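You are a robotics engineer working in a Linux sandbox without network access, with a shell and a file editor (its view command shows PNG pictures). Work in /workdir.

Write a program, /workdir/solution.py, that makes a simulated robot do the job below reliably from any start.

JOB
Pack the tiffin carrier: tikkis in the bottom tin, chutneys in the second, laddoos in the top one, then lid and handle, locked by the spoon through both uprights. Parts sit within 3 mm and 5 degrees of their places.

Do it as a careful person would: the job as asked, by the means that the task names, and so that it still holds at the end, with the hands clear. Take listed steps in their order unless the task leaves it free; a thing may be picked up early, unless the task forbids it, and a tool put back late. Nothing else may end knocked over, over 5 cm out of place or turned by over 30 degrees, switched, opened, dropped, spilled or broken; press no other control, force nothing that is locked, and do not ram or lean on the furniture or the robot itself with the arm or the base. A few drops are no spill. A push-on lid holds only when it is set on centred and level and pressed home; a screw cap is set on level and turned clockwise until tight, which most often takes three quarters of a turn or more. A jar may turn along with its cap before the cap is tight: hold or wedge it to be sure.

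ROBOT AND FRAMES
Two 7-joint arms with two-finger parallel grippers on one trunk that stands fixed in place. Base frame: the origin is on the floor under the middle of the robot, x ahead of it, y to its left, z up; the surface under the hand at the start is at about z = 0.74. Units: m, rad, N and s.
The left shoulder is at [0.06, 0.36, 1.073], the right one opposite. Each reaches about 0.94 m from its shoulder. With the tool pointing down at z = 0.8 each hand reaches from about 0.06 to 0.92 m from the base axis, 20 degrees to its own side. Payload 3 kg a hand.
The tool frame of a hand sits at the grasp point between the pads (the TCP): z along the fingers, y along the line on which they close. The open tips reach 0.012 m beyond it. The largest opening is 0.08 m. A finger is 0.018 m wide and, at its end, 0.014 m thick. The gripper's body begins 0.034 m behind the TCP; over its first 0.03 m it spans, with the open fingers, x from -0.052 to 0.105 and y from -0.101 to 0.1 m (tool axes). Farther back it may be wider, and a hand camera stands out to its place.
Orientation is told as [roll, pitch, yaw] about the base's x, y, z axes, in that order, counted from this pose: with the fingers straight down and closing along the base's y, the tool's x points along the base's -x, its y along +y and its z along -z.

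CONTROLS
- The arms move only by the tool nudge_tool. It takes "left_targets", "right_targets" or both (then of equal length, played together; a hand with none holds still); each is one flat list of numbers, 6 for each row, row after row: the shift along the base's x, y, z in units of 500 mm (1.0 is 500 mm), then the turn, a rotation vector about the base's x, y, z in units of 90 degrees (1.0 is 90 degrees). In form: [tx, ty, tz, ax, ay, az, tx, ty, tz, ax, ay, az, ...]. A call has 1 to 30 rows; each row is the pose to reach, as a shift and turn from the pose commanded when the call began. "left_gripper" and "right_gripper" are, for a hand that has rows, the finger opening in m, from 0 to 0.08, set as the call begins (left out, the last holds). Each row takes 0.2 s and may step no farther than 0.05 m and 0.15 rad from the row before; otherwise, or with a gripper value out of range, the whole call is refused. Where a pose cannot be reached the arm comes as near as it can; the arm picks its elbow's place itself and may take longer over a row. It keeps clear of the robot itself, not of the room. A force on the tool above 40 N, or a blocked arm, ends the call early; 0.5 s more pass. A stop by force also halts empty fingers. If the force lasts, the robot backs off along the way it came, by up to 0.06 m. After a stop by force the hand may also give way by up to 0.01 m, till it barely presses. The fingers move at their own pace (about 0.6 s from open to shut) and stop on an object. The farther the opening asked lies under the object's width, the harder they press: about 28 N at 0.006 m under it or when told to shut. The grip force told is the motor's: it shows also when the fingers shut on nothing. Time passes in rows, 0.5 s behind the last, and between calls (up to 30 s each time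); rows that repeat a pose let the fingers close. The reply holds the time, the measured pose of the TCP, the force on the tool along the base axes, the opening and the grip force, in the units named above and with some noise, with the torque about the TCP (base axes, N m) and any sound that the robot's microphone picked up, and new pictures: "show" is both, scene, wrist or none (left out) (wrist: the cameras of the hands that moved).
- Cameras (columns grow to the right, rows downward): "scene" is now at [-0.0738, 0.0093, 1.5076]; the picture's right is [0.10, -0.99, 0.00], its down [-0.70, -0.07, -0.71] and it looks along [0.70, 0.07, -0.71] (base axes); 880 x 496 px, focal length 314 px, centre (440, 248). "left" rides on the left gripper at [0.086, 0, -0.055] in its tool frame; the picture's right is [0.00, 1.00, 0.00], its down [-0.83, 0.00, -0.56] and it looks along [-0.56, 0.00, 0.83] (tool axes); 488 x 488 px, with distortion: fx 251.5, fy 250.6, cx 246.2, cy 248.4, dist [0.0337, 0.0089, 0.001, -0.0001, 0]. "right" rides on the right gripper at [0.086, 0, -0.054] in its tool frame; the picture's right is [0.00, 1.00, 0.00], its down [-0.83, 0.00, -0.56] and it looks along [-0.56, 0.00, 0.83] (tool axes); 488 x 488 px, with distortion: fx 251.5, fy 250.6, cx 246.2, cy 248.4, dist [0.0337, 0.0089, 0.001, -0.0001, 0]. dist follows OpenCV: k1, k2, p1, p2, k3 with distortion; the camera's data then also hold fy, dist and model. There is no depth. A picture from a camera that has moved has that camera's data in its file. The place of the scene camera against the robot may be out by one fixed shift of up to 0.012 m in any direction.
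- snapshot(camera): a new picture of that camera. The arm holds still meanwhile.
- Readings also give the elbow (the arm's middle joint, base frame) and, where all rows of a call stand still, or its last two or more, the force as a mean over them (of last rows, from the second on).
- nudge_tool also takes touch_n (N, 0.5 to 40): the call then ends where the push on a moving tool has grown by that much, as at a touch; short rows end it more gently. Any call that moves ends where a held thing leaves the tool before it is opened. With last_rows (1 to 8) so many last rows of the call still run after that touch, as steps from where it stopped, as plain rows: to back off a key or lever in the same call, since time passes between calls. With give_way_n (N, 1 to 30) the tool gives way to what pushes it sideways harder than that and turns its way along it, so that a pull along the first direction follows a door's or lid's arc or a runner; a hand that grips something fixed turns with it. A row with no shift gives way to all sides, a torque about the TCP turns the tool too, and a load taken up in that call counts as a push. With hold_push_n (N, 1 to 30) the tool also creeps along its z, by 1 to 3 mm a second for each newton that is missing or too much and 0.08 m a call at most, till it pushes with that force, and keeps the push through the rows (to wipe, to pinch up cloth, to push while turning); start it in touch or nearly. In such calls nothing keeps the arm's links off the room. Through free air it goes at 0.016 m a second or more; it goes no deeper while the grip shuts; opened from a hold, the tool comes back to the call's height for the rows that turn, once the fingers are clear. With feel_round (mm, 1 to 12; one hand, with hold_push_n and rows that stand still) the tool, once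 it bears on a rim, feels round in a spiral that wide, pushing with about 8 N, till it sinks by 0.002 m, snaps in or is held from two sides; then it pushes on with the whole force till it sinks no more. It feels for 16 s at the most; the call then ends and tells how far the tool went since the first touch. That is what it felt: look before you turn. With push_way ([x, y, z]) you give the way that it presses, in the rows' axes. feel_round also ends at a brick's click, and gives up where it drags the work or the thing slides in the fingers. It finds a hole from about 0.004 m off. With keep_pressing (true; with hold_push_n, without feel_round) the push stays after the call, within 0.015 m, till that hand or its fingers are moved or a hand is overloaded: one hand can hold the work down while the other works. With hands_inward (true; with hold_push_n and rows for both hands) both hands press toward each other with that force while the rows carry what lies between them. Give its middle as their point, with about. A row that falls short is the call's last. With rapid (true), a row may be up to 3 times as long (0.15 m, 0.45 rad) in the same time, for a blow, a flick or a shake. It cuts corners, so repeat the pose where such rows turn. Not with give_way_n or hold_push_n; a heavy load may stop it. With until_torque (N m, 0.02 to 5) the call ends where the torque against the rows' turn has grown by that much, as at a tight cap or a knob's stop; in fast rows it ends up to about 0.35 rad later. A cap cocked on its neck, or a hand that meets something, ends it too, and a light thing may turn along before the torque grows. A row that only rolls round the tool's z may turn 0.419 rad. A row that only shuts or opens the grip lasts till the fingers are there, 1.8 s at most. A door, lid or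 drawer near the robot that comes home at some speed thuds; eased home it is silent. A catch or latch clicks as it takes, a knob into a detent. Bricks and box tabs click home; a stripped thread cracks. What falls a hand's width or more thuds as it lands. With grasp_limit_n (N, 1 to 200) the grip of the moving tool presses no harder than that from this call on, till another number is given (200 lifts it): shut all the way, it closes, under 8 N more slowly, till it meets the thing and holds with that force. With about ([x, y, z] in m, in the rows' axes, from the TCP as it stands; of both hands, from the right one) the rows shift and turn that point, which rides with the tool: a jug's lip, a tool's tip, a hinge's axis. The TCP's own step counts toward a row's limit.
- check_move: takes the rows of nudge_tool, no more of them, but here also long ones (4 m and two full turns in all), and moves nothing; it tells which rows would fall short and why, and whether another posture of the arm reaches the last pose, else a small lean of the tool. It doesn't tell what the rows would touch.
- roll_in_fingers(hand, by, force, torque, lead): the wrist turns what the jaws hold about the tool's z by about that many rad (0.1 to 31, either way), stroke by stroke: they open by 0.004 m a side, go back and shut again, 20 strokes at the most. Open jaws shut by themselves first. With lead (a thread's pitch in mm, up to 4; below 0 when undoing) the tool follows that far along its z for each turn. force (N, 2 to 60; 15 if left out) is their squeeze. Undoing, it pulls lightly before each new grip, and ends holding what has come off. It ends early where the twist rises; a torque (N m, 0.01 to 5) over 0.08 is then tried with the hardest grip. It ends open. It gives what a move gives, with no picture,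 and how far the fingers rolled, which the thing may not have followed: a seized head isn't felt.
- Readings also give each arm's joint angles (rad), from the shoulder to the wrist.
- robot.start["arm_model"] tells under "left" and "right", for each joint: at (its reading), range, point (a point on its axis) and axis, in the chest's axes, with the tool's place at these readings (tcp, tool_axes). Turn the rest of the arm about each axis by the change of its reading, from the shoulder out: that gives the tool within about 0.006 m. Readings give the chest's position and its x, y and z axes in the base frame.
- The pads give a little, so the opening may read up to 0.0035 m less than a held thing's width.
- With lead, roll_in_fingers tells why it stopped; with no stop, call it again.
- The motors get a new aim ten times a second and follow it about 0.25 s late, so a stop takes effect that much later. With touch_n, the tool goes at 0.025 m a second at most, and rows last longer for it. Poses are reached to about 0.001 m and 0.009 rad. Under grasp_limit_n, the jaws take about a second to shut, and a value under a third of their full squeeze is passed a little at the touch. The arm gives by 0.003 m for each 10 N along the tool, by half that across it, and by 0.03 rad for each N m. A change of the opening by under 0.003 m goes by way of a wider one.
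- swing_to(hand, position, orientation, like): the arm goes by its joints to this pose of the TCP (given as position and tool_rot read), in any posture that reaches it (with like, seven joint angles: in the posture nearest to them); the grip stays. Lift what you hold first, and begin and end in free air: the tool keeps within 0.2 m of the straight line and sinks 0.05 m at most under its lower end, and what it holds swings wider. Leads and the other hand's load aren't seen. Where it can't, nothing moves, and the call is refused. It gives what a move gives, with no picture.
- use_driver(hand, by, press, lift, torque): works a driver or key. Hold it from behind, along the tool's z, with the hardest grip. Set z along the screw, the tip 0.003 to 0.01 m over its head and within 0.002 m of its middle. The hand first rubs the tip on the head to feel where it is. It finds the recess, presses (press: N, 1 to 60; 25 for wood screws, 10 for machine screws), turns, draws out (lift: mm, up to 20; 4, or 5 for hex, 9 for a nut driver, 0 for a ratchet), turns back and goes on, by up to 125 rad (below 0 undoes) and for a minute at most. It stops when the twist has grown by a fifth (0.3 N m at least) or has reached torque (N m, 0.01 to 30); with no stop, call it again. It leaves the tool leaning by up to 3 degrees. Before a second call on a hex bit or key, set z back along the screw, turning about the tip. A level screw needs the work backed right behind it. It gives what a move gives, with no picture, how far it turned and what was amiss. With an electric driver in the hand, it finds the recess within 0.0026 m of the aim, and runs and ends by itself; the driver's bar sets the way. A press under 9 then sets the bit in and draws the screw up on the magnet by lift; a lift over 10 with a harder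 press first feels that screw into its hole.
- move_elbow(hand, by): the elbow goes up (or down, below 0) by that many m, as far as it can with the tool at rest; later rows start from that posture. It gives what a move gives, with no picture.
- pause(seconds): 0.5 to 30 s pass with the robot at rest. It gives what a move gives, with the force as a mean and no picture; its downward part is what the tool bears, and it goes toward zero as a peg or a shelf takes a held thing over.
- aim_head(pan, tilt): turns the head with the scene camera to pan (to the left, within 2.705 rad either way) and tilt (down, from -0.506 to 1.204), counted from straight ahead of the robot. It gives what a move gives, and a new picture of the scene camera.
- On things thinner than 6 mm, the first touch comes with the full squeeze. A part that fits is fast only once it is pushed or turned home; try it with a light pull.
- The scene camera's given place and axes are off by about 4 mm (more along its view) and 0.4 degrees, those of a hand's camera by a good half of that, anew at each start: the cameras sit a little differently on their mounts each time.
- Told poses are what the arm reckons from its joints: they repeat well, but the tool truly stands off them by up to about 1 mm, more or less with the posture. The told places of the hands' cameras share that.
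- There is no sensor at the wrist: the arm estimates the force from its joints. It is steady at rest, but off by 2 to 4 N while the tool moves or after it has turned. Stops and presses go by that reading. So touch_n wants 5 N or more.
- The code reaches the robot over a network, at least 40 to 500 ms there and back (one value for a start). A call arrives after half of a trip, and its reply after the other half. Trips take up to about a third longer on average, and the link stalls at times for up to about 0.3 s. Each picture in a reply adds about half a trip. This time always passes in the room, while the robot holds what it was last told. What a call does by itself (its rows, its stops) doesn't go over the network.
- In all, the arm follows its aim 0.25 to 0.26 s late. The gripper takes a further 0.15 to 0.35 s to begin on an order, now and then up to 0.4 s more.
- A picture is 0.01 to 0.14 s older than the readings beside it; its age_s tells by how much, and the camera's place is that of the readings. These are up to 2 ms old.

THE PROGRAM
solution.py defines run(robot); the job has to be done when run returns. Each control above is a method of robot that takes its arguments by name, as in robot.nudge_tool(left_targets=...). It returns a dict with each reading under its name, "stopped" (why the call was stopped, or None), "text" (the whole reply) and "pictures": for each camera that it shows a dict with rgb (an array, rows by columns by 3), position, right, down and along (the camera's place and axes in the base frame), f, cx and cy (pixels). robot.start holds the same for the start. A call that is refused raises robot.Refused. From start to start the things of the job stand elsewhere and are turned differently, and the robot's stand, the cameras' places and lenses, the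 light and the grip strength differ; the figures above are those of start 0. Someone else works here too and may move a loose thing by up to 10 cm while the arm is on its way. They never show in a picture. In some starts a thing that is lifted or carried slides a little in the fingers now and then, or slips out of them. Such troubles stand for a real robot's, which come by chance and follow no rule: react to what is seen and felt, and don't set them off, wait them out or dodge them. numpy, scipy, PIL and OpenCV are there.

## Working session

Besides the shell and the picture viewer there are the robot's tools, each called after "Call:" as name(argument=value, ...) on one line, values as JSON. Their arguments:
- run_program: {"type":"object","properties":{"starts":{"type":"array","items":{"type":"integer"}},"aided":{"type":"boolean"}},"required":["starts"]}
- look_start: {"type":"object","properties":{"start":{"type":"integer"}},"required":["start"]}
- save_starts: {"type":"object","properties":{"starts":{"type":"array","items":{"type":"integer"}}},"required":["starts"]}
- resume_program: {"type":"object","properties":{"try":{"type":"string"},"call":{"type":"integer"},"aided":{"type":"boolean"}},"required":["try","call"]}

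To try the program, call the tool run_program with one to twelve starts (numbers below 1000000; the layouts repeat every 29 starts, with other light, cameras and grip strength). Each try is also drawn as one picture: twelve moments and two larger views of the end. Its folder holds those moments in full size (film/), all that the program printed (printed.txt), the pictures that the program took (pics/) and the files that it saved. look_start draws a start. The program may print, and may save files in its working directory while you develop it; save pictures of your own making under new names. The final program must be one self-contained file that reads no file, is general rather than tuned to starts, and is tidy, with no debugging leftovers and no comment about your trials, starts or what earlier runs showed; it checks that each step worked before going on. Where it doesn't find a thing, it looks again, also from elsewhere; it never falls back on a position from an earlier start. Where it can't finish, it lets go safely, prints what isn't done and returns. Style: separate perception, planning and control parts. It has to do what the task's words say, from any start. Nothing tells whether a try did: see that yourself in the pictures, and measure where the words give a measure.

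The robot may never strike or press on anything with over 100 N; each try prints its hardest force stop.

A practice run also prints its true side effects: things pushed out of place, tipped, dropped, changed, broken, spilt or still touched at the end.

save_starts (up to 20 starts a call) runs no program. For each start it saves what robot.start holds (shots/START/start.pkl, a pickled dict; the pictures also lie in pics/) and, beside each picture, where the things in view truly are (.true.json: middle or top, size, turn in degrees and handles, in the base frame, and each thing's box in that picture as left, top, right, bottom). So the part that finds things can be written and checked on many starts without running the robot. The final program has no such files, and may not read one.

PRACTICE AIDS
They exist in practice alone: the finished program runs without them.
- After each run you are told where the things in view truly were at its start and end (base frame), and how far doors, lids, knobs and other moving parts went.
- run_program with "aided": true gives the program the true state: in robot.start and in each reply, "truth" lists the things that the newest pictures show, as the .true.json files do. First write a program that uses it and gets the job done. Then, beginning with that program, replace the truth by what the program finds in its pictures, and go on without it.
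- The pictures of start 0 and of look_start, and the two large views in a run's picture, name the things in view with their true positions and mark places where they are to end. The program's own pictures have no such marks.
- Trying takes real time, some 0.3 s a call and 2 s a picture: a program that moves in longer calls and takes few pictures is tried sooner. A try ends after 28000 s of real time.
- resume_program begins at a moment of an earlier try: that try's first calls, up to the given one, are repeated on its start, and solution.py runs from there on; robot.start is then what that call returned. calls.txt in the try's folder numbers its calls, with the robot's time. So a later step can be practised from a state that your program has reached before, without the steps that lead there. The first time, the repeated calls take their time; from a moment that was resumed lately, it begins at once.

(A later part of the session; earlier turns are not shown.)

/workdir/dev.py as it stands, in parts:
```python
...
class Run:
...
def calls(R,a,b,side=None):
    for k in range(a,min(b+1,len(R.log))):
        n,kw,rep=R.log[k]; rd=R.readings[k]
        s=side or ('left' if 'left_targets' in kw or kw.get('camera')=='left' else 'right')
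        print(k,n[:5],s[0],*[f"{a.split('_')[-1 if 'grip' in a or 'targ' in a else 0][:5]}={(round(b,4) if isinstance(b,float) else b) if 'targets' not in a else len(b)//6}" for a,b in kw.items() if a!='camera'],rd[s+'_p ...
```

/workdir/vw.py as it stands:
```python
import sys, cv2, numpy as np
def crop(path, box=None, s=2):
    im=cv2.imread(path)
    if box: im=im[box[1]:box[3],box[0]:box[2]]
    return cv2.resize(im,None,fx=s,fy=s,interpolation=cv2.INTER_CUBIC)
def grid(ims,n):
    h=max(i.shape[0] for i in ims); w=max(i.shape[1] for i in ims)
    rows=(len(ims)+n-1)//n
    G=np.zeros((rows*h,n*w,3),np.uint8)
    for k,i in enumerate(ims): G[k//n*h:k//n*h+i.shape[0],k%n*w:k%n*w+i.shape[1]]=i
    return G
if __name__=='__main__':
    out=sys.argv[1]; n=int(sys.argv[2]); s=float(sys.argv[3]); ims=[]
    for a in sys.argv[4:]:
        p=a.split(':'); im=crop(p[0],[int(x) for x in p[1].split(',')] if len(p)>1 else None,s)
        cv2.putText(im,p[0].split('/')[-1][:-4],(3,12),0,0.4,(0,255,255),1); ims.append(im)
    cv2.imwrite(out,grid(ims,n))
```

```bash
cd /workdir; cat src/20_camera.py; cat dev.py rec.py ed.py pr.sh build.sh
```

```text
# ============================================================================
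# Perception: cameras
# ============================================================================

HAND_SILHOUETTE = [  # boxes in the tool frame: x, y beyond the finger's face, z
    ((-0.010, 0.010), (-0.001, 0.016), (-0.007, 0.013)),
    ((-0.011, 0.011), (0.006, 0.023), (-0.020, -0.005)),
    ((-0.012, 0.012), (0.004, 0.028), (-0.036, -0.018)),
]


def colour_mask(rgb, tint):
    """1 where a picture has a food's colour, 0 elsewhere, and a half on the outline between."""
    red, green, blue = np.moveaxis(cv2.GaussianBlur(rgb.astype(np.float32), (0, 0), 0.6), 2, 0)
    if tint == "green":
        excess, core = green - (red + blue) / 2, 0.8 * green > np.maximum(red, blue) + 2
    elif tint == "red":
        excess, core = red - green, (0.6 * red > green + 3) & (green < 0.25 * red + 0.75 * blue)
    else:
        excess, core = red - blue, (0.56 * red > blue + 3) & (green > 0.33 * red + 0.67 * blue)
    disc = cv2.getStructuringElement(cv2.MORPH_ELLIPSE, (7, 7))
    high = cv2.blur(cv2.dilate(excess * core, disc), (3, 3)) + 4
    low = cv2.blur(np.minimum(cv2.erode(excess, disc), 0.25 * high), (3, 3))
    mask = np.clip(((excess - low) / np.maximum(high - low, 4) - 0.2) / 0.55, 0, 1)
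    core = core.astype(np.uint8)
    return np.maximum(mask * cv2.dilate(core, np.ones((5, 5))), cv2.erode(core, disc))


def camera_pose(picture):
    axes = np.array([picture["right"], picture["down"], picture["along"]], float).T
    return make_pose(picture["position"], Rotation.from_matrix(axes).as_matrix())


class View:
    """One picture with its camera, and the edge maps made from it."""

    def __init__(self, picture, tool=None, opening=0.08):
        self.rgb = np.ascontiguousarray(picture["rgb"], dtype=np.uint8)
        self.size = np.array(self.rgb.shape[1::-1])
        self.told = camera_pose(picture)
        self.focal = np.array([picture["f"], picture.get("fy", picture["f"])], float)
        self.centre = np.array([picture["cx"], picture["cy"]], float)
        self.dist = np.array(picture.get("dist", np.zeros(5)), float)
        self.picture, self.tool, self.opening = picture, tool, opening
        self.blockers = []
        red, green, blue = np.moveaxis(self.rgb.astype(np.float32), 2, 0)
        opponent = np.dstack([(red + green + blue) / 3, 0.6 * (red - blue),
                              0.7 * (green - (red + blue) / 2)])
        smooth = cv2.GaussianBlur(opponent, (0, 0), 0.6)
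        self.gx = cv2.Scharr(smooth, cv2.CV_32F, 1, 0) / 32
        self.gy = cv2.Scharr(smooth, cv2.CV_32F, 0, 1) / 32
        self.noise = max(0.5, float(np.percentile(norm(self.gx), 40)))
        self.correct(np.zeros(6))

    def correct(self, mount_error):
        """Sets the camera's true place from the told one and its mount's error."""
        self.pose = self.told @ stepped(np.eye(4), mount_error)
        self.eye = self.pose[:3, 3]
        self.mount_error, self._free, self._made = mount_error, None, {}

    def tinted(self, tint):
        """The same view, bright where the picture has a food's colour and black elsewhere."""
        if tint is None:
            return self
        if tint not in self._made:
            mask = np.dstack([255 * colour_mask(self.rgb, tint)] * 3)
            view = View({**self.picture, "rgb": mask}, self.tool, self.opening)
            view.correct(self.mount_error)
            view.blockers = self.blockers
            self._made[tint] = view
        return self._made[tint]

    def project(self, points):
        """Pixels of base-frame points; those behind the camera fall outside the picture."""
        local = (points - self.eye) @ self.pose[:3, :3]
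        depth = np.maximum(local[..., 2], 1e-4)
        x, y = np.clip(local[..., 0] / depth, -4, 4), np.clip(local[..., 1] / depth, -4, 4)
        k1, k2, p1, p2, k3 = self.dist
        r2 = x * x + y * y
        gain = 1 + r2 * (k1 + r2 * (k2 + r2 * k3))
        bent = np.stack([x * gain + 2 * p1 * x * y + p2 * (r2 + 2 * x * x),
                         y * gain + p1 * (r2 + 2 * y * y) + 2 * p2 * x * y], -1)
        return bent * self.focal + self.centre

    def camera_rays(self, pixels):
        bent = (np.asarray(pixels, float).reshape(-1, 1, 2) - self.centre) / self.focal
        flat = cv2.undistortPoints(bent, np.eye(3), self.dist).reshape(-1, 2)
        return unit(np.c_[flat, np.ones(len(flat))])

    def rays(self, pixels):
        return self.camera_rays(pixels) @ self.pose[:3, :3].T

    def on_level(self, pixels, z):
        """Where the pixels' rays meet the level plane at height z."""
        rays = self.rays(pixels)
        return self.eye + rays * ((z - self.eye[2]) / np.minimum(rays[:, 2], -1e-3))[:, None]

    def sample(self, image, pixels):
        pixels = np.asarray(pixels, np.float32)
        flat = pixels.reshape(-1, 2)
        rows = np.zeros((len(flat) // 512 + 1, 512, 2), np.float32)
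        rows.reshape(-1, 2)[:len(flat)] = flat
        values = cv2.remap(image, rows, None, cv2.INTER_LINEAR)
        values = values.reshape((-1,) + image.shape[2:])[:len(flat)]
        return values.reshape(pixels.shape[:-1] + image.shape[2:])

    @property
    def free(self):
        """Mask of the pixels that the camera's own hand does not cover."""
        if self._free is None:
            self._free = np.zeros(self.rgb.shape[:2], np.uint8)
            self._free[3:-3, 3:-3] = 255
            if self.tool is not None:
                boxes = [(xs, side * (np.array(ys) + self.opening / 2), zs)
                         for xs, ys, zs in HAND_SILHOUETTE for side in (-1, 1)]
                boxes.append(((-0.02, 0.023), (-0.06, 0.06), (-0.05, -0.0325)))
                for box in boxes:
                    corners = self.project(apply(self.tool, list(itertools.product(*box))))
                    cv2.fillConvexPoly(self._free, cv2.convexHull(corners.astype(np.int32)), 0)
        return self._free

    def shows(self, points, blockers=()):
        """Which points lie in the picture, hidden by neither a hand nor a blocker."""
        seen = self.sample(self.free, self.project(points)) > 250
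        for blocker in [*self.blockers, *blockers]:
            seen &= ~blocker.hides(self.eye, points)
        return seen

    def thin_edges(self):
        """Per pixel: the strength (0 to 1) of an edge through it, and its normal's angle."""
        if "thin" not in self._made:
            xx, yy, xy = (cv2.GaussianBlur((a * b).sum(2), (0, 0), 0.5) for a, b in
                          ((self.gx, self.gx), (self.gy, self.gy), (self.gx, self.gy)))
            angle = 0.5 * np.arctan2(2 * xy, xx - yy)
            size = np.sqrt((self.gx ** 2 + self.gy ** 2).sum(2))
            pixels = np.dstack(np.meshgrid(*map(np.arange, self.size)))
            across = np.dstack([np.cos(angle), np.sin(angle)])
            crest = ((size >= self.sample(size, pixels + across))
                     & (size >= self.sample(size, pixels - across)) & (self.free > 0))
            strength = np.clip((size - 2.5 * self.noise) / 5.0, 0, 1) * crest
            self._made["thin"] = strength.astype(np.float32), angle
        return self._made["thin"]

    def edge_rays(self):
        """The strength of each edge pixel below the horizon, and the rays of its two ends."""
        if "rays" not in self._made:
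            strength, angle = self.thin_edges()
            marked = strength > 0
            pixels = np.argwhere(marked)[:, ::-1]
            along = 0.5 * heading(angle[marked] + np.pi / 2)[:, :2]
            rays = np.array([self.rays(pixels - along), self.rays(pixels + along)])
            below = rays[0, :, 2] < -0.2
            self._made["rays"] = strength[marked][below], rays[:, below]
        return self._made["rays"]

    def edge_field(self, blur):
        """Edge directions as doubled-angle vectors, spread by blur pixels."""
        if blur not in self._made:
            strength, angle = self.thin_edges()
            field = np.dstack([strength * np.cos(2 * angle), strength * np.sin(2 * angle)])
            field = cv2.GaussianBlur(field, (0, 0), blur) * (2.5 * blur)
            self._made[blur] = field / np.maximum(1, norm(field) ** 0.5)[..., None]
        return self._made[blur]

    def normals(self, points, tangents):
        """Pixels of edge points, and the edge's normals in the picture."""
        pixels = self.project(points)
        along = unit(self.project(points + 1e-4 * tangents) - pixels)
        return pixels, np.stack([along[..., 1], -along[..., 0]], -1)

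    def find_edges(self, pixels, normals, signs, reach):
        """Searches along the normals. Gives each edge's offset and a weight, 0 if none."""
        offsets = np.arange(-reach - 0.5, reach + 0.51, 0.5)
        spots = pixels[:, None] + offsets[:, None] * normals[:, None]
        along = np.stack([-normals[:, 1], normals[:, 0]], -1)[:, None]
        gx, gy = ((self.sample(g, spots + along) + self.sample(g, spots - along)) / 2
                  for g in (self.gx, self.gy))
        nx, ny = normals.T[:, :, None, None]
        across = gx * nx + gy * ny
        size = norm(across)
        before, here, after = size[:, :-2], size[:, 1:-1], size[:, 2:]
        fits = (size > 1.8 * norm(gy * nx - gx * ny)) & (across[..., 0] * signs[:, None] >= 0)
        crest = (here >= before) & (here > after) & fits[:, 1:-1]
        merit = np.sqrt(np.clip(here - 2 * self.noise, 0, 25)) * crest
        best = np.argmax(merit * np.exp(-0.7 * (offsets[1:-1] / reach) ** 2), 1)
        before, here, after, crest = (a[np.arange(len(best)), best]
                                      for a in (before, here, after, crest))
        fine = 0.25 * (before - after) / np.minimum(before - 2 * here + after, -1e-6)
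        weight = np.clip((here - 2 * self.noise) / 3.0, 0, 1) * crest
        return offsets[1:-1][best] + np.clip(fine, -0.5, 0.5), weight


# ============================================================================
# Perception: fitting edge models
# ============================================================================
# A set of edges is an array with a row per point: position, tangent and sign.
# With sign 1 the picture is brighter to the left of the tangent, with -1 to
# its right; 0 leaves it open.

def line_edges(a, b, spacing=0.002, sign=0):
    a, b = np.array(a, float), np.array(b, float)
    count = max(1, round(norm(b - a) / spacing))
    points = a + np.outer((np.arange(count) + 0.5) / count, b - a)
    return np.c_[points, np.tile(unit(b - a), (count, 1)), np.full(count, sign)]


def chain_edges(corners, spacing=0.002, sign=0):
    return np.vstack([line_edges(a, b, spacing, sign) for a, b in zip(corners, corners[1:])])


def ring_edges(radius, z, count=120, sign=0):
    angles = np.arange(count) * 2 * np.pi / count
    return np.c_[radius * heading(angles) + z * Z, heading(angles + np.pi / 2),
                 np.full(count, sign)]


def moved_edges(pose, edges):
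    return np.c_[apply(pose, edges[:, :3]), edges[:, 3:6] @ pose[:3, :3].T, edges[:, 6]]


def visible_edges(model, pose, view, blockers=()):
    """The model's edges that the view can show, in the base frame."""
    edges = moved_edges(pose, model(apply(inverse(pose), view.eye)))
    return edges[view.shows(edges[:, :3], blockers)]


def match_edges(view, edges, origin, reach):
    """Each edge point's offset in pixels, its weight, and its change per step of pose."""
    points = edges[:, :3]
    pixels, normals = view.normals(points, edges[:, 3:6])
    offsets, weights = view.find_edges(pixels, normals, edges[:, 6], reach)
    moved = view.project(points + 1e-5 * np.eye(3)[:, None]) - pixels
    slopes = (moved * normals).sum(-1).T / 1e-5
    return offsets, weights, np.c_[slopes, np.cross(points - origin, slopes)]


def robust_step(offsets, weights, slopes, scale, away, stiffness):
    """The step that best explains the offsets, held back by a prior; also its information."""
    step = np.zeros(slopes.shape[1])
    for _ in range(6):
        trust = weights / (1 + ((offsets - slopes @ step) / scale) ** 2) ** 2
        information = slopes.T @ (slopes * trust[:, None]) + stiffness
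        step = np.linalg.solve(information, slopes.T @ (trust * offsets) - stiffness @ away)
    return step, information


class Fit:
    """A fitted pose, the share of its visible edges that were found, and how many there were."""

    def __init__(self, pose, support=0.0, count=0, spread=np.ones(6)):
        self.pose, self.support, self.count, self.spread = pose, support, count, spread


def fit_edges(model, pose, views, spread, reaches=(5, 3, 2, 1.5), blockers=()):
    """Refines a pose. The spread is how far it may shift along, and turn about, its own axes."""
    prior, axes = pose, np.kron(np.eye(2), pose[:3, :3])
    stiffness = axes / np.square(spread) @ axes.T
    for reach in reaches:
        shown = [(view, visible_edges(model, pose, view, blockers)) for view in views]
        found = [match_edges(view, edges, pose[:3, 3], reach)
                 for view, edges in shown if len(edges)]
        if not found:
            return Fit(pose)
        offsets, weights, slopes = (np.concatenate(part) for part in zip(*found))
        step, information = robust_step(offsets, weights, slopes, 0.6 * reach,
                                        step_between(prior, pose), stiffness)
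        pose = stepped(pose, step)
    support = np.mean(weights * np.exp(-0.5 * ((offsets - slopes @ step) / 0.8) ** 2))
    return Fit(pose, support, len(offsets), np.sqrt(np.diag(np.linalg.inv(information))))


def rank_poses(model, poses, views, blur=1.5, blockers=(), most=120):
    """Sorts poses, all near the first, by how well the model's edges lie on the pictures'."""
    poses = np.asarray(poses)
    scores = np.zeros(len(poses))
    for view in views:
        edges = model(apply(inverse(poses[0]), view.eye))
        for blocker in blockers:
            edges = edges[~blocker.hides(view.eye, apply(poses[0], edges[:, :3]))]
        edges = edges[::max(1, len(edges) // most)]
        rotations = poses[:, :3, :3].transpose(0, 2, 1)
        pixels, normals = view.normals(edges[:, :3] @ rotations + poses[:, None, :3, 3],
                                       edges[:, 3:6] @ rotations)
        field = view.sample(view.edge_field(blur), pixels)
        nx, ny = normals[..., 0], normals[..., 1]
        scores += (field[..., 0] * (nx * nx - ny * ny) + field[..., 1] * 2 * nx * ny).sum(1)
    return poses[np.argsort(-scores)]


def pose_grid(pose, **spans):
    """The pose and a grid round it; spans are (half width, step) for x, y, z, rx, ry, rz."""
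    ticks = []
    for name in ("x", "y", "z", "rx", "ry", "rz"):
        half, step = spans.get(name, (0, 1))
        ticks.append(np.arange(-round(half / step), round(half / step) + 1) * step)
    steps = np.vstack([np.zeros(6), list(itertools.product(*ticks))])
    moves = np.tile(np.eye(4), (len(steps), 1, 1))
    moves[:, :3, :3], moves[:, :3, 3] = turn(steps[:, 3:]), steps[:, :3]
    return pose @ moves


def distinct(poses, count, apart, lever=0.07):
    """The first few poses that differ from one another."""
    kept = []
    for pose in poses[:400]:
        if all(norm(pose[:3, 3] - k[:3, 3]) + lever * np.abs(pose[:3, :3] - k[:3, :3]).max()
               > apart for k in kept):
            kept.append(pose)
        if len(kept) == count:
            break
    return kept


# ============================================================================
# Perception: calibrating a hand camera's mount
# ============================================================================

MOUNT_SPREAD = np.array([0.003, 0.003, 0.004, 0.004, 0.004, 0.004])


def pad_edges(opening):
    """Outline of the two black finger pads as the hand's camera sees it, in the tool frame."""
    edges = []
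    for side in (-1, 1):
        for a, b in [((0.00875, 0.001, 0.0102), (0.00875, 0.008, 0.0102)),
                     ((0.00875, 0.0093, 0.009), (0.00875, 0.0093, -0.004)),
                     ((0.007, 0.00815, -0.005), (-0.004, 0.00815, -0.005)),
                     ((-0.00875, 0.007, -0.00495), (-0.00875, 0.001, -0.0047))]:
            ends = [(x, side * (y + opening / 2), z) for x, y, z in (a, b)]
            edges.append(line_edges(*ends, spacing=0.0007, sign=side))
    return np.vstack(edges)


def find_pads(view):
    """The pads' outline in a picture: its points, and the pixels and normals they appear at."""
    edges = moved_edges(view.tool, pad_edges(view.opening))
    points, signs = edges[:, :3], edges[:, 6]
    shifts = pose_grid(view.pose, x=(0.009, 0.0007), y=(0.009, 0.0007),
                       z=(0.013, 0.0015))[:, :3, 3] - view.eye
    normals = view.normals(points, edges[:, 3:6])[1]
    grey = cv2.GaussianBlur(view.rgb.mean(2, dtype=np.float32), (0, 0), 1.0)
    pixels = view.project(points + shifts[:, None])
    light, dark = (view.sample(grey, pixels + k * signs[:, None] * normals) for k in (2, -2))
    shift = shifts[np.minimum(np.log((light + 10) / (dark + 10)), 0.6).sum(1).argmax()]
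    for reach in (4, 2, 1.5):
        offsets, weights, slopes = match_edges(view, moved_edges(make_pose(shift), edges),
                                               view.eye, reach)
        pixels = view.project(points + shift) + offsets[:, None] * normals
        shift = shift + robust_step(offsets, weights, slopes[:, :3], reach,
                                    np.zeros(3), np.eye(3))[0]
    return points[weights > 0.5], pixels[weights > 0.5], normals[weights > 0.5]


def epipolar_errors(a, b, rays_a, rays_b):
    """How far, in pixels, matched rays of two views are from meeting."""
    rays_a, rays_b = rays_a @ a.pose[:3, :3].T, rays_b @ b.pose[:3, :3].T
    plane_a, plane_b = np.cross(rays_a, b.eye - a.eye), np.cross(rays_b, b.eye - a.eye)
    return a.focal[0] * (plane_a * rays_b).sum(1) / np.hypot(norm(plane_a), norm(plane_b))


def match_features(views):
    """Pairs of views with the camera rays of the spots that both show."""
    sift = cv2.SIFT_create(nfeatures=900, contrastThreshold=0.015)
    described = []
    for view in views:
        spots, codes = sift.detectAndCompute(cv2.cvtColor(view.rgb, cv2.COLOR_RGB2GRAY),
                                             cv2.erode(view.free, np.ones((13, 13))))
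        if len(spots) > 10:
            described.append((view, view.camera_rays([s.pt for s in spots] - np.array(0.25)), codes))
    pairs = []
    for (a, rays_a, codes_a), (b, rays_b, codes_b) in itertools.combinations(described, 2):
        matches = [(m.queryIdx, m.trainIdx) for m, n in
                   cv2.BFMatcher().knnMatch(codes_a, codes_b, k=2) if m.distance < 0.75 * n.distance]
        if len(matches) >= 8 and norm(a.eye - b.eye) > 0.03:
            first, second = np.array(matches).T
            good = np.abs(epipolar_errors(a, b, rays_a[first], rays_b[second])) < 3
            pairs.append((a, b, rays_a[first[good]], rays_b[second[good]]))
    return pairs


def calibrate_mount(views):
    """The error of one hand camera's mount, from its own finger pads and the room's features."""
    pads = [(view, *find_pads(view)) for view in views[:4]]
    pairs = match_features(views)

    def errors(mount_error):
        for view in views:
            view.correct(mount_error)
        return np.concatenate(
            [((view.project(points) - pixels) * normals).sum(1) * 0.5
             for view, points, pixels, normals in pads]
            + [epipolar_errors(*pair) for pair in pairs]
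            + [np.repeat(mount_error / MOUNT_SPREAD, 25) * 0.1])

    mount_error = least_squares(errors, np.zeros(6), loss="soft_l1", x_scale=1e-3).x
    mount_error = least_squares(errors, mount_error, loss="cauchy", f_scale=0.35, x_scale=1e-3).x
    errors(mount_error)
    return mount_error

from lib import *
import lib, json, glob, pickle, os, time
from vw import grid
np.set_printoptions(precision=4,suppress=True,linewidth=160)
def pic(path):
    j=json.load(open(path[:-4]+'.json')); j['rgb']=cv2.imread(path)[...,::-1]; return j
def startd(s): return pickle.load(open(f'shots/{s}/start.pkl','rb'))
def tool_of(d,c): return make_pose(d[c+'_position'],Rotation.from_euler('xyz',d[c+'_tool_rot']).as_matrix()@TOOL_DOWN)
def oldview(name,opening=0.0799,cal=True):
    if not name.endswith('.png'):
        r,n=name.split('/'); name=glob.glob(f'runs/{r}_*/pics/{n}*.png')[0]
    side=name[:-4].split('_')[-1]; d=startd(1)
    mount=inverse(tool_of(d,side))@View(d['pictures'][side]).told
    v=View(pic(name),None,opening); v.tool=v.told@inverse(mount); v.side=side
    if cal: v.correct(pickle.load(open('delta1.pkl','rb'))[side])
    return v
def draw(v,edges_list,s=2,box=None,pad=15):
    im=cv2.resize(v.rgb[...,::-1],None,fx=s,fy=s,interpolation=cv2.INTER_CUBIC); allp=[]
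    for k,e in enumerate(edges_list):
        if len(e)==0: continue
        uv=v.project(e[:,:3]); allp.append(uv)
        for u in uv: cv2.circle(im,tuple(np.round(((u+0.5)*s-0.5)*4).astype(int)),3,[(0,0,255),(0,255,0),(255,0,255),(255,255,0),(0,255,255)][k%5],-1,cv2.LINE_AA,2)
    if box=='auto' and allp:
        p=np.vstack(allp); lo=np.clip(p.min(0)-pad,0,v.size-10); hi=np.clip(p.max(0)+pad,10,v.size); box=[*lo,*hi]
    if box is not None and box!='auto':
        b=(np.array(box)*s).astype(int); im=im[b[1]:b[3],b[0]:b[2]]
    return np.ascontiguousarray(im)

def rundir(r):
    if os.path.isdir(str(r)): return r
    n,s=str(r).split('/') if '/' in str(r) else (str(r),'*')
    return sorted(glob.glob(f'runs/{int(n):03d}_start{s}'))[0]
class Run:
    def __init__(s,r,cal=True,ncal=6):
        s.dir=rundir(r); s.log=pickle.load(open(s.dir+'/log.pkl','rb')); s.shots={}; rd={}
        files={c:sorted(glob.glob(f'{s.dir}/pics/*_{c}.png'),key=lambda p:int(os.path.basename(p).split('_')[0])) for c in('left','right','scene')}
        s.readings=[]; s.mount={}
        for c in files: files[c]=files[c][max(0,len(files[c])-sum(c in (e[2].get('pictures') or {}) for e in s.log)):]
        for k,(name,kw,rep) in enumerate(s.log):
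            rd={**rd,**rep}; s.readings.append(rd)
            for c,p in (rep.get('pictures') or {}).items():
                f=files[c].pop(0) if files[c] else None
                if c!='scene':
                    told=camera_pose(p)
                    if k==0: s.mount[c]=inverse(tool_of(rd,c))@told
                    s.shots[k,c]=(f,p,told@inverse(s.mount[c]),rd[c+'_width'])
        s.err={'left':np.zeros(6),'right':np.zeros(6)}
        if cal:
            f=s.dir+'/mount.pkl'
            if not os.path.exists(f): pickle.dump({c:calibrate_mount([s.view(*k) for k in s.shots if k[1]==c][:ncal]) for c in s.err},open(f,'wb'))
            s.err=pickle.load(open(f,'rb'))
    def view(s,k,c=None):
        c=c or [b for a,b in s.shots if a==k][0]
        f,p,tool,w=s.shots[k,c]; v=View({**p,'rgb':cv2.imread(f)[...,::-1]},tool,w); v.side=c; v.k=k; v.file=f; v.correct(s.err[c]); return v
    def views(s,last=10**9): return [s.view(*k) for k in s.shots if k[0]<=last]
    def truth(s,last=10**9):
        out=[]
        for name,kw,rep in s.log[:last+1]:
            for t in rep.get('truth') or []:
                if not any(o['name']==t['name'] and norm(np.array(o['centre'])-t['centre'])<0.012 for o in out): out.append(t)
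        return out
SURVEYS=[0,2,5,10,11,13,17,18,21,25]
def ortho(v,z,x=(0.45,1.05),y=(-0.55,0.8),res=0.002,img=None):
    gx,gy=np.meshgrid(np.arange(x[1],x[0],-res),np.arange(y[1],y[0],-res),indexing='ij')
    P=np.dstack([gx,gy,np.full(gx.shape,z)]); px=v.project(P)
    return v.sample(v.rgb if img is None else img,px), v.sample(v.free,px)>250
def calls(R,a,b,side=None):
    for k in range(a,min(b+1,len(R.log))):
        n,kw,rep=R.log[k]; rd=R.readings[k]
        s=side or ('left' if 'left_targets' in kw or kw.get('camera')=='left' else 'right')
        print(k,n[:5],s[0],*[f"{a.split('_')[-1 if 'grip' in a or 'targ' in a else 0][:5]}={(round(b,4) if isinstance(b,float) else b) if 'targets' not in a else len(b)//6}" for a,b in kw.items() if a!='camera'],rd[s+'_position'],rd[s+'_tool_rot'],'w',rd[s+'_width'],rd[s+'_finger_force'],'F',rd[s+'_force'],(rep.get('stopped') or rep.get('refused') or '')[:80],rep.get('sound') or '')


# ---- development recorder
import pickle as _pickle
_run = run
class _Rec:
    def __init__(s, robot):
        s._r = robot; s.Refused = robot.Refused; s.start = robot.start
        if len(s.start.get("pictures") or {}) < 3:
            s.start = robot.nudge_tool(left_targets=[0] * 6, right_targets=[0] * 6, show="wrist")
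        s.log = [("start", {}, s._strip(s.start))]
    def _strip(s, rep):
        rep = dict(rep)
        rep["pictures"] = {c: {k: v for k, v in p.items() if k != "rgb"} for c, p in (rep.get("pictures") or {}).items()}
        return rep
    def __getattr__(s, name):
        f = getattr(s._r, name)
        def g(**kw):
            try:
                rep = f(**kw)
            except s._r.Refused as e:
                s.log.append((name, kw, {"refused": str(e)})); raise
            s.log.append((name, kw, s._strip(rep))); return rep
        return g
def run(robot):
    import builtins
    r = _Rec(robot)
    globals()["print"] = lambda *a, **k: builtins.print(f"[{len(r.log)-1}]", *a, **k)
    try:
        _run(r)
    except Exception:
        builtins.print(__import__("traceback").format_exc())
    finally:
        _pickle.dump(r.log, open("log.pkl", "wb"))
        builtins.print(" " * 2200)
import glob
def rep(old,new,count=1):
    hits=[f for f in sorted(glob.glob('/workdir/src/*.py')) if old in open(f).read()]
    n=sum(open(f).read().count(old) for f in hits)
    assert n==count or (count==0 and n>0),(n,old[:80])
    for f in hits:
        s=open(f).read(); open(f,'w').write(s.replace(old,new))
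def between(start,end,new):
    hits=[f for f in sorted(glob.glob('/workdir/src/*.py')) if start in open(f).read()]
    assert len(hits)==1,(hits,start)
    s=open(hits[0]).read(); assert s.count(start)==1,start
    i=s.index(start); j=s.index(end,i+len(start)) if end else len(s)
    open(hits[0],'w').write(s[:i]+new+s[j:])
#!/bin/sh
# pr.sh run/start [from] [to]
n=$(printf %03d ${1%/*}); s=${1#*/}; [ "$s" = "$1" ] && s='*'
for f in /workdir/runs/${n}_start$s/printed.txt; do echo "== $f"; awk -F'[][]' -v a=${2:-0} -v b=${3:-99999} '$2>=a && $2<=b && $2!="" || $0 ~ /^[^[ ]/ || $0 ~ /^  File/' $f | grep -v '\] scene' | cut -c1-${W:-170}; done
#!/bin/sh
cd /workdir; cat src/*.py > lib.py; python3 -c "import lib" && if [ -n "$1" ]; then cat lib.py "$@" > solution.py; fi
```

View /workdir/start0/pics/000_scene.png

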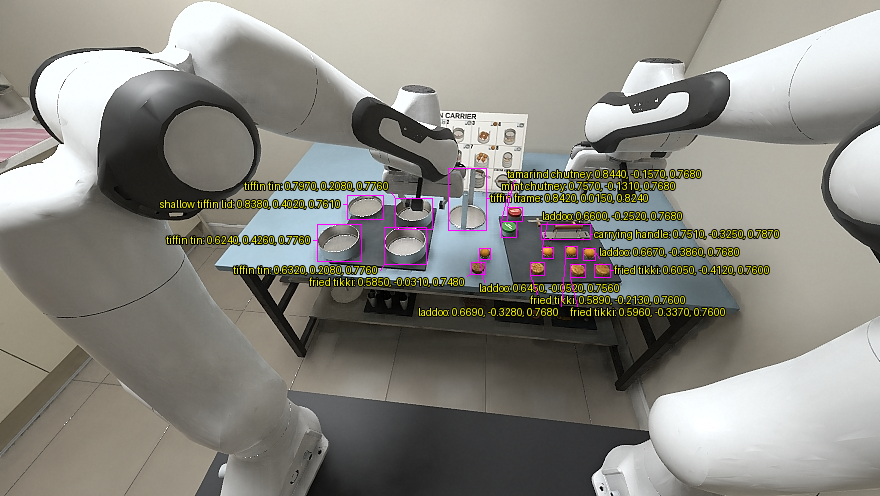

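```bash
cd /workdir; ls runs runs/014_start0; W=200 ./pr.sh 14/0 350 | tail -32; python3 - <<'E'
from dev import *
R=Run('14/0')
print(len(R.log))
E
```

```text
runs:
002_start1
004_start1
005_start1
006_start0
006_start10
006_start11
006_start13
006_start17
006_start18
006_start2
006_start21
006_start25
006_start5
007_start5
008_start0
008_start1
009_start1
010_start1
011_start1
012_start1
013_start1
014_start0
014_start3
014_start4
014_start5

runs/014_start0:
calls.txt
film
film.png
log.pkl
mount.pkl
pics
printed.txt
solution.py
== /workdir/runs/014_start0/printed.txt
[354] follow frame [-0.2 -0.1 -1.3  0.1  0.   7. ] 0.51 245
[354] in hand spoon [ 2.7 -1.5  3.2 -0.5 -8.8 13. ] 0.57 332
[354] tip [-95.9  -2.6  -0.6] [ 0.5 -1.6 -0.2]
[356] follow frame [ 0.   0.  -0.1  0.1  0.  -0. ] 0.52 128
[356] in hand spoon [-0.2 -0.   0.6 -0.1 -4.7  0. ] 0.64 159
[356] tip [-74.3   0.7   0.5] [-0.4  1.5 -1.5]
[359] follow frame [ 0.  -0.   0.   0.1  0.  -0. ] 0.5 128
[359] in hand spoon [-0.9 -0.  -0.1 -0.1 -0.3  0. ] 0.66 168
[359] tip [-66.7  -0.   -0.4] [ 1.7 -1.5 -0.5]
[361] follow frame [ 0.   0.1  0.2  0.   0.  -0. ] 0.51 128
[361] in hand spoon [-2.1 -0.  -0.2 -0.   1.5 -0. ] 0.73 208
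[361] tip [66.5  0.8 -0.7] [-0.1 -0.1  0.3]
[364] follow frame [ 0.   0.   0.1  0.1  0.  -0. ] 0.5 128
[364] in hand spoon [-0.5 -0.  -0.2 -0.   2.4 -0. ] 0.71 205
[364] tip [73.5 -1.3  0.1] [ 0.2  0.3 -0.8]
[371] Trouble: the left arm fell 0.077 m short
[390] on lid handle [  0.3  -0.2 147.  -32.9  -6.8   6.8] 0.76 1213
[390] on lid spoon [-15.8  -1.6 149.2   3.7 -29.3   5. ] 0.61 800
[394] follow frame [ 0.  -0.2 -1.5 -0.  -0.   7.9] 0.52 228
Traceback (most recent call last):
  File "solution.py", line 2055, in run
  File "solution.py", line 2021, in run
  File "solution.py", line 1996, in carry_on
  File "solution.py", line 1971, in push_spoon_home
NameError: name 'found' is not defined. Did you mean: 'round'?
395
```

```bash
cd /workdir; python3 - <<'E'
from dev import *
R=Run('14/0')
calls(R,365,376,'left')
for k in (369,370,371,372): print(k,R.log[k][2]['text'][:900]); print()
E
```

```text
365 nudge l touch=9 targe=1 [0.5633, 0.0262, 0.9668] [0.002, -0.681, -0.175] w 0.0795 0.1 F [-2.4, 2.3, -1.2]  
366 nudge l grasp=200 gripp=0.012 targe=1 [0.5632, 0.0261, 0.967] [0.0, -0.681, -0.175] w 0.0795 0.0 F [-2.3, 1.7, -0.2]  
367 nudge l targe=5 [0.5632, 0.0258, 0.9667] [0.0, -0.681, -0.175] w 0.0799 0.1 F [-2.5, 0.2, -0.7]  
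368 nudge l gripp=0.08 targe=8 [0.5907, 0.0588, 0.9868] [-0.005, -0.457, -0.522] w 0.0799 0.0 F [-1.1, 1.3, 0.7]  
369 snaps l [0.5907, 0.0588, 0.9868] [-0.005, -0.457, -0.522] w 0.0799 0.0 F [-1.1, 1.3, 0.7]  
370 nudge l gripp=0.08 targe=6 [0.598, 0.0556, 0.9979] [-0.005, -0.457, -0.522] w 0.0799 0.1 F [-0.9, 0.8, -1.6]  
371 nudge l gripp=0.08 targe=5 [0.598, 0.0555, 0.9979] [-0.005, -0.457, -0.522] w 0.0799 0.0 F [-0.5, 1.3, -1.6]  
372 nudge l targe=2 [0.598, 0.0555, 0.9979] [-0.005, -0.457, -0.522] w 0.0799 0.1 F [-0.6, 1.4, -1.6]  
373 nudge l targe=5 [0.598, 0.0555, 0.9979] [-0.005, -0.457, -0.522] w 0.0799 0.2 F [-0.8, 1.5, -1.7]  
374 nudge l gripp=0.08 targe=18 [0.4999, 0.6007, 1.0796] [0.002, 0.005, 0.002] w 0.0799 0.1 F [-1.0, -0.1, -0.4]  
375 nudge l gripp=0.08 targe=17 [0.5001, 0.6002, 1.0797] [0.002, 0.005, 0.002] w 0.0799 0.0 F [-0.3, -0.3, -1.5]  
376 nudge l targe=13 targe=13 [0.5596, 0.1694, 1.1] [0.003, 0.005, 0.002] w 0.0799 0.0 F [-0.2, 0.2, -0.5]  
369 taken

370 clock: 813.4
left_position: [0.598, 0.0556, 0.9979]
left_tool_rot: [-0.005, -0.457, -0.522]
left_force: [-0.9, 0.8, -1.6]
left_wrist_torque: [-0.3, -0.3, -0.1]
left_width: 0.0799
left_finger_force: 0.1
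left_joint angles: [0.754, 0.154, -0.232, 2.251, 0.124, 0.284, -0.101]
left_elbow: [0.1659, 0.2859, 1.373]
left hand out of reach, approached as far as the arm can: row 2 (row 2: the arm would meet the other arm; short by 0.017 m and 0.0 rad)
right_position: [0.6608, -0.0452, 0.9434]
right_tool_rot: [-0.002, 0.005, 1.59]
right_force: [0.2, 0.2, 0.2]
right_wrist_torque: [0.05, 0.29, -0.1]
right_width: 0.0119
right_finger_force: 0.0
right_joint angles: [0.253, 0.541, 0.272, 1.66, -0.176, 0.965, -1.002]
right_elbow: [0.2781, -0.281, 1.303]
left joints allow a turn about the tool's z of: [1.571, 0.0]
chest position: [0.0, 0.0001, 1.0729]
chest axes: [[1.0, 0.0, 0.0], [0.0, 1.0, 0.0], [0.0, 0.0

371 clock: 814.4
left_position: [0.598, 0.0555, 0.9979]
left_tool_rot: [-0.005, -0.457, -0.522]
left_force: [-0.5, 1.3, -1.6]
left_wrist_torque: [-0.33, -0.25, -0.11]
left_width: 0.0799
left_finger_force: 0.0
left_joint angles: [0.754, 0.154, -0.232, 2.253, 0.124, 0.284, -0.101]
left_elbow: [0.1659, 0.2859, 1.373]
left hand out of reach, approached as far as the arm can: row 1 (row 1: the arm would meet the other arm; short by 0.013 m and 0.0 rad)
right_position: [0.6608, -0.0452, 0.9433]
right_tool_rot: [-0.002, 0.005, 1.59]
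right_force: [0.3, 0.2, 0.2]
right_wrist_torque: [0.03, 0.32, -0.13]
right_width: 0.0119
right_finger_force: 0.0
right_joint angles: [0.253, 0.541, 0.272, 1.66, -0.176, 0.965, -1.002]
right_elbow: [0.2781, -0.281, 1.303]
left joints allow a turn about the tool's z of: [1.571, 0.0]
chest position: [0.0, 0.0001, 1.0729]
chest axes: [[1.0, 0.0, 0.0], [0.0, 1.0, 0.0], [0.0,

372 clock: 815.6
left_position: [0.598, 0.0555, 0.9979]
left_tool_rot: [-0.005, -0.457, -0.522]
left_force: [-0.6, 1.4, -1.6]
left_mean force: [-0.57, 1.26, -1.55]
left_wrist_torque: [-0.34, -0.29, -0.11]
left_width: 0.0799
left_finger_force: 0.1
left_joint angles: [0.754, 0.154, -0.232, 2.253, 0.124, 0.284, -0.101]
left_elbow: [0.1659, 0.2859, 1.373]
right_position: [0.6608, -0.0452, 0.9433]
right_tool_rot: [0.0, 0.005, 1.59]
right_force: [0.1, 0.1, 0.1]
right_mean force: [0.18, 0.1, 0.15]
right_wrist_torque: [0.06, 0.28, -0.13]
right_width: 0.0119
right_finger_force: 0.1
right_joint angles: [0.253, 0.541, 0.272, 1.66, -0.176, 0.965, -1.002]
right_elbow: [0.2781, -0.281, 1.303]
left joints allow a turn about the tool's z of: [1.571, 0.0]
chest position: [0.0, 0.0001, 1.0729]
chest axes: [[1.0, 0.0, 0.0], [0.0, 1.0, 0.0], [0.0, 0.0, 1.0]]
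head pan, tilt: [0.103, 0.785]
```

```bash
cd /workdir; W=200 ./pr.sh 14/3 385 | tail -22;  python3 - <<'E'
from dev import *
R=Run('14/3')
n=len(R.log)
calls(R,n-20,n,'left')
print(R.log[-1][2]['text'][:900])
print(R.log[-1][1])
E
```

```text
== /workdir/runs/014_start3/printed.txt
[385] Trouble: the left arm fell 0.013 m short
[387] Trouble: the left arm fell 0.013 m short
[389] Trouble: the left arm fell 0.013 m short
[391] Trouble: the left arm fell 0.013 m short
Traceback (most recent call last):
  File "solution.py", line 2055, in run
  File "solution.py", line 2025, in run
  File "solution.py", line 2009, in make_safe
  File "solution.py", line 1552, in go
<run_path>.Trouble: the left arm fell 0.013 m short
374 nudge l touch=9 targe=6 [0.5046, 0.095, 0.9672] [0.005, -0.681, -0.185] w 0.0799 0.0 F [0.4, -1.1, 1.3]  
375 nudge l show=wrist targe=1 [0.5046, 0.095, 0.9672] [0.005, -0.681, -0.185] w 0.0799 0.0 F [0.1, -1.3, 1.2]  
376 nudge l targe=2 [0.5046, 0.095, 0.9672] [0.005, -0.681, -0.185] w 0.0799 0.0 F [0.3, -1.2, 1.1]  
377 nudge l touch=9 targe=1 [0.5047, 0.0959, 0.9669] [0.007, -0.681, -0.187] w 0.0797 0.1 F [-0.9, 1.3, 0.9]  
378 nudge l show=wrist targe=1 [0.5047, 0.0958, 0.9667] [0.005, -0.681, -0.185] w 0.0796 0.2 F [-0.9, 1.7, 1.3]  
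379 nudge l touch=9 targe=1 [0.505, 0.0964, 0.9663] [0.007, -0.681, -0.185] w 0.0794 0.0 F [-0.7, 4.0, 1.3]  
380 nudge l grasp=200 gripp=0.012 targe=1 [0.5052, 0.0965, 0.9664] [0.007, -0.681, -0.183] w 0.0794 0.1 F [-0.1, 4.2, 1.6]  
381 nudge l targe=5 [0.5046, 0.0947, 0.9667] [0.005, -0.681, -0.185] w 0.0799 0.0 F [0.0, -1.0, 2.2]  
382 nudge l gripp=0.08 targe=7 [0.5109, 0.0906, 0.9765] [-0.002, -0.546, -0.101] w 0.0799 0.2 F [-8.1, 1.7, -3.3]  
383 nudge l gripp=0.08 targe=4 [0.5111, 0.0907, 0.977] [0.0, -0.546, -0.098] w 0.0799 0.1 F [-8.9, 1.5, -3.6]  
384 nudge l targe=2 [0.5111, 0.0907, 0.977] [0.0, -0.546, -0.098] w 0.0799 0.1 F [-8.9, 1.6, -3.8]  
385 nudge l targe=2 [0.5111, 0.0907, 0.977] [0.0, -0.546, -0.098] w 0.0799 0.0 F [-8.8, 1.6, -3.7]  
386 nudge l targe=2 [0.5111, 0.0907, 0.977] [0.0, -0.546, -0.098] w 0.0799 0.1 F [-8.9, 1.5, -3.8]  
387 nudge l targe=2 [0.5111, 0.0907, 0.977] [0.0, -0.546, -0.098] w 0.0799 0.0 F [-8.8, 1.7, -3.7]  
388 nudge l targe=2 [0.5111, 0.0907, 0.977] [0.0, -0.546, -0.098] w 0.0799 0.0 F [-9.0, 1.6, -3.7]  
389 nudge l targe=2 [0.5111, 0.0907, 0.977] [0.0, -0.546, -0.098] w 0.0799 0.2 F [-8.9, 1.6, -3.8]  
390 nudge l targe=2 [0.511, 0.0907, 0.977] [0.0, -0.546, -0.098] w 0.0799 0.0 F [-9.0, 1.7, -3.8]  
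391 nudge l targe=2 [0.5111, 0.0907, 0.977] [0.0, -0.546, -0.098] w 0.0799 0.1 F [-9.1, 1.7, -3.7]  
392 nudge l targe=2 [0.5111, 0.0907, 0.977] [0.0, -0.546, -0.098] w 0.0799 0.0 F [-9.0, 1.8, -3.6]  
393 nudge l targe=2 [0.5111, 0.0907, 0.977] [0.0, -0.546, -0.098] w 0.0799 0.2 F [-8.9, 1.7, -3.7]  
clock: 746.2
left_position: [0.5111, 0.0907, 0.977]
left_tool_rot: [0.0, -0.546, -0.098]
left_force: [-8.9, 1.7, -3.7]
left_wrist_torque: [0.09, -0.15, -0.7]
left_width: 0.0799
left_finger_force: 0.2
left_joint angles: [0.286, -0.038, 0.199, 2.52, -0.918, 0.241, 1.243]
left_elbow: [0.1209, 0.3249, 1.3921]
left hand out of reach, approached as far as the arm can: row 1 (row 1: the arm would meet the other arm; short by 0.013 m and 0.0 rad)
right_position: [0.6077, 0.0221, 0.9448]
right_tool_rot: [0.019, 0.03, 1.569]
right_force: [11.8, -2.2, 3.0]
right_wrist_torque: [0.4, 1.28, 0.04]
right_width: 0.0119
right_finger_force: 0.1
right_joint angles: [0.12, 0.59, 0.588, 1.667, -0.38, 1.037, -0.731]
right_elbow: [0.2861, -0.2869, 1.298]
left joints allow a turn about the tool's z of: [1.047, 0.0]
chest position: [0.0001, -0.0, 1.073]
chest axes: [[1.0, 0.0, 0.0], [0.0, 1.0, 0.0], [0.0, 0.0, 1.
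{'left_targets': [0.0, 0.0, 0.026000000000000023, -2.2087185287941128e-18, 0.0, 0.0, 0.0, 0.0, 0.026000000000000023, -2.2087185287941128e-18, 0.0, 0.0]}
```

```bash
cd /workdir; ls runs/014_start3/film; python3 -c "
import cv2,glob
for f in sorted(glob.glob('runs/014_start3/film/*'))[-3:]: print(f,cv2.imread(f).shape)
"; python3 - <<'E'
import pickle,numpy as np
np.set_printoptions(suppress=True,precision=4)
d=pickle.load(open('/workdir/shots/1/start.pkl','rb'))
print(d.keys())
for s in ('left','right'): print(d['arm_model'][s])
E
```

```text
00_0s.png
01_53s.png
02_79s.png
03_109s.png
04_146s.png
05_190s.png
06_242s.png
07_304s.png
08_375s.png
09_476s.png
10_603s.png
11_746s.png
runs/014_start3/film/09_476s.png (400, 640, 3)
runs/014_start3/film/10_603s.png (400, 640, 3)
runs/014_start3/film/11_746s.png (400, 640, 3)
dict_keys(['stopped', 'text', 'clock', 'left_position', 'left_tool_rot', 'left_force', 'left_wrist_torque', 'left_width', 'left_finger_force', 'left_joint angles', 'left_elbow', 'right_position', 'right_tool_rot', 'right_force', 'right_wrist_torque', 'right_width', 'right_finger_force', 'right_joint angles', 'right_elbow', 'chest position', 'chest axes', 'head pan, tilt', 'pictures', 'arm_model'])
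{'at': [0.13893, 0.06807, 0.08709, 2.19458, -0.00768, 0.87965, 0.23091], 'range': [[-2.86234, 2.86234], [-1.72788, 1.72788], [-2.86234, 2.86234], [0.10472, 3.03687], [-2.86234, 2.86234], [-0.57596, 3.12414], [-3.64774, 2.07694]], 'point': [[0.06, 0.36, 0.0], [0.06, 0.36, 0.0], [0.0813, 0.357, 0.3153], [0.1615, 0.3386, 0.3097], [0.5008, 0.2595, 0.1283], [0.5008, 0.2595, 0.1283], [0.5864, 0.2394, 0.0213]], 'axis': [[0.0, 0.0, -1.0], [0.1384, 0.9904, 0.0], [-0.0674, 0.0094, -0.9977], [0.2239, 0.9746, -0.0059], [-0.7498, 0.1761, 0.6378], [0.2287, 0.9735, 0.0], [0.0004, -0.0001, 1.0]], 'slides': [False, False, False, False, False, False, False], 'tcp': [0.5864, 0.2394, -0.0787], 'tool_axes': [[-1.0, -0.0002, 0.0004], [-0.0002, 1.0, 0.0001], [-0.0004, 0.0001, -1.0]]}
{'at': [0.25883, -0.17401, 0.0939, 2.18952, 0.01763, 1.12469, 0.34435], 'range': [[-2.86234, 2.86234], [-1.72788, 1.72788], [-2.86234, 2.86234], [0.10472, 3.03687], [-2.86234, 2.86234], [-0.57596, 3.12414], [-3.64774, 2.07694]], 'point': [[0.06, -0.36, 0.0], [0.06, -0.36, 0.0], [0.0071, -0.374, 0.3112], [0.0833, -0.3458, 0.3254], [0.4426, -0.2157, 0.2344], [0.4426, -0.2157, 0.2344], [0.5255, -0.186, 0.1275]], 'axis': [[0.0, 0.0, 1.0], [-0.2559, 0.9667, 0.0], [-0.1673, -0.0443, 0.9849], [-0.3442, 0.9388, -0.0162], [0.8497, 0.304, -0.4309], [-0.3371, 0.9415, -0.0003], [0.0008, -0.0001, -1.0]], 'slides': [False, False, False, False, False, False, False], 'tcp': [0.5256, -0.186, 0.0275], 'tool_axes': [[-1.0, 0.0005, -0.0008], [0.0005, 1.0, -0.0001], [0.0008, -0.0001, -1.0]]}
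```

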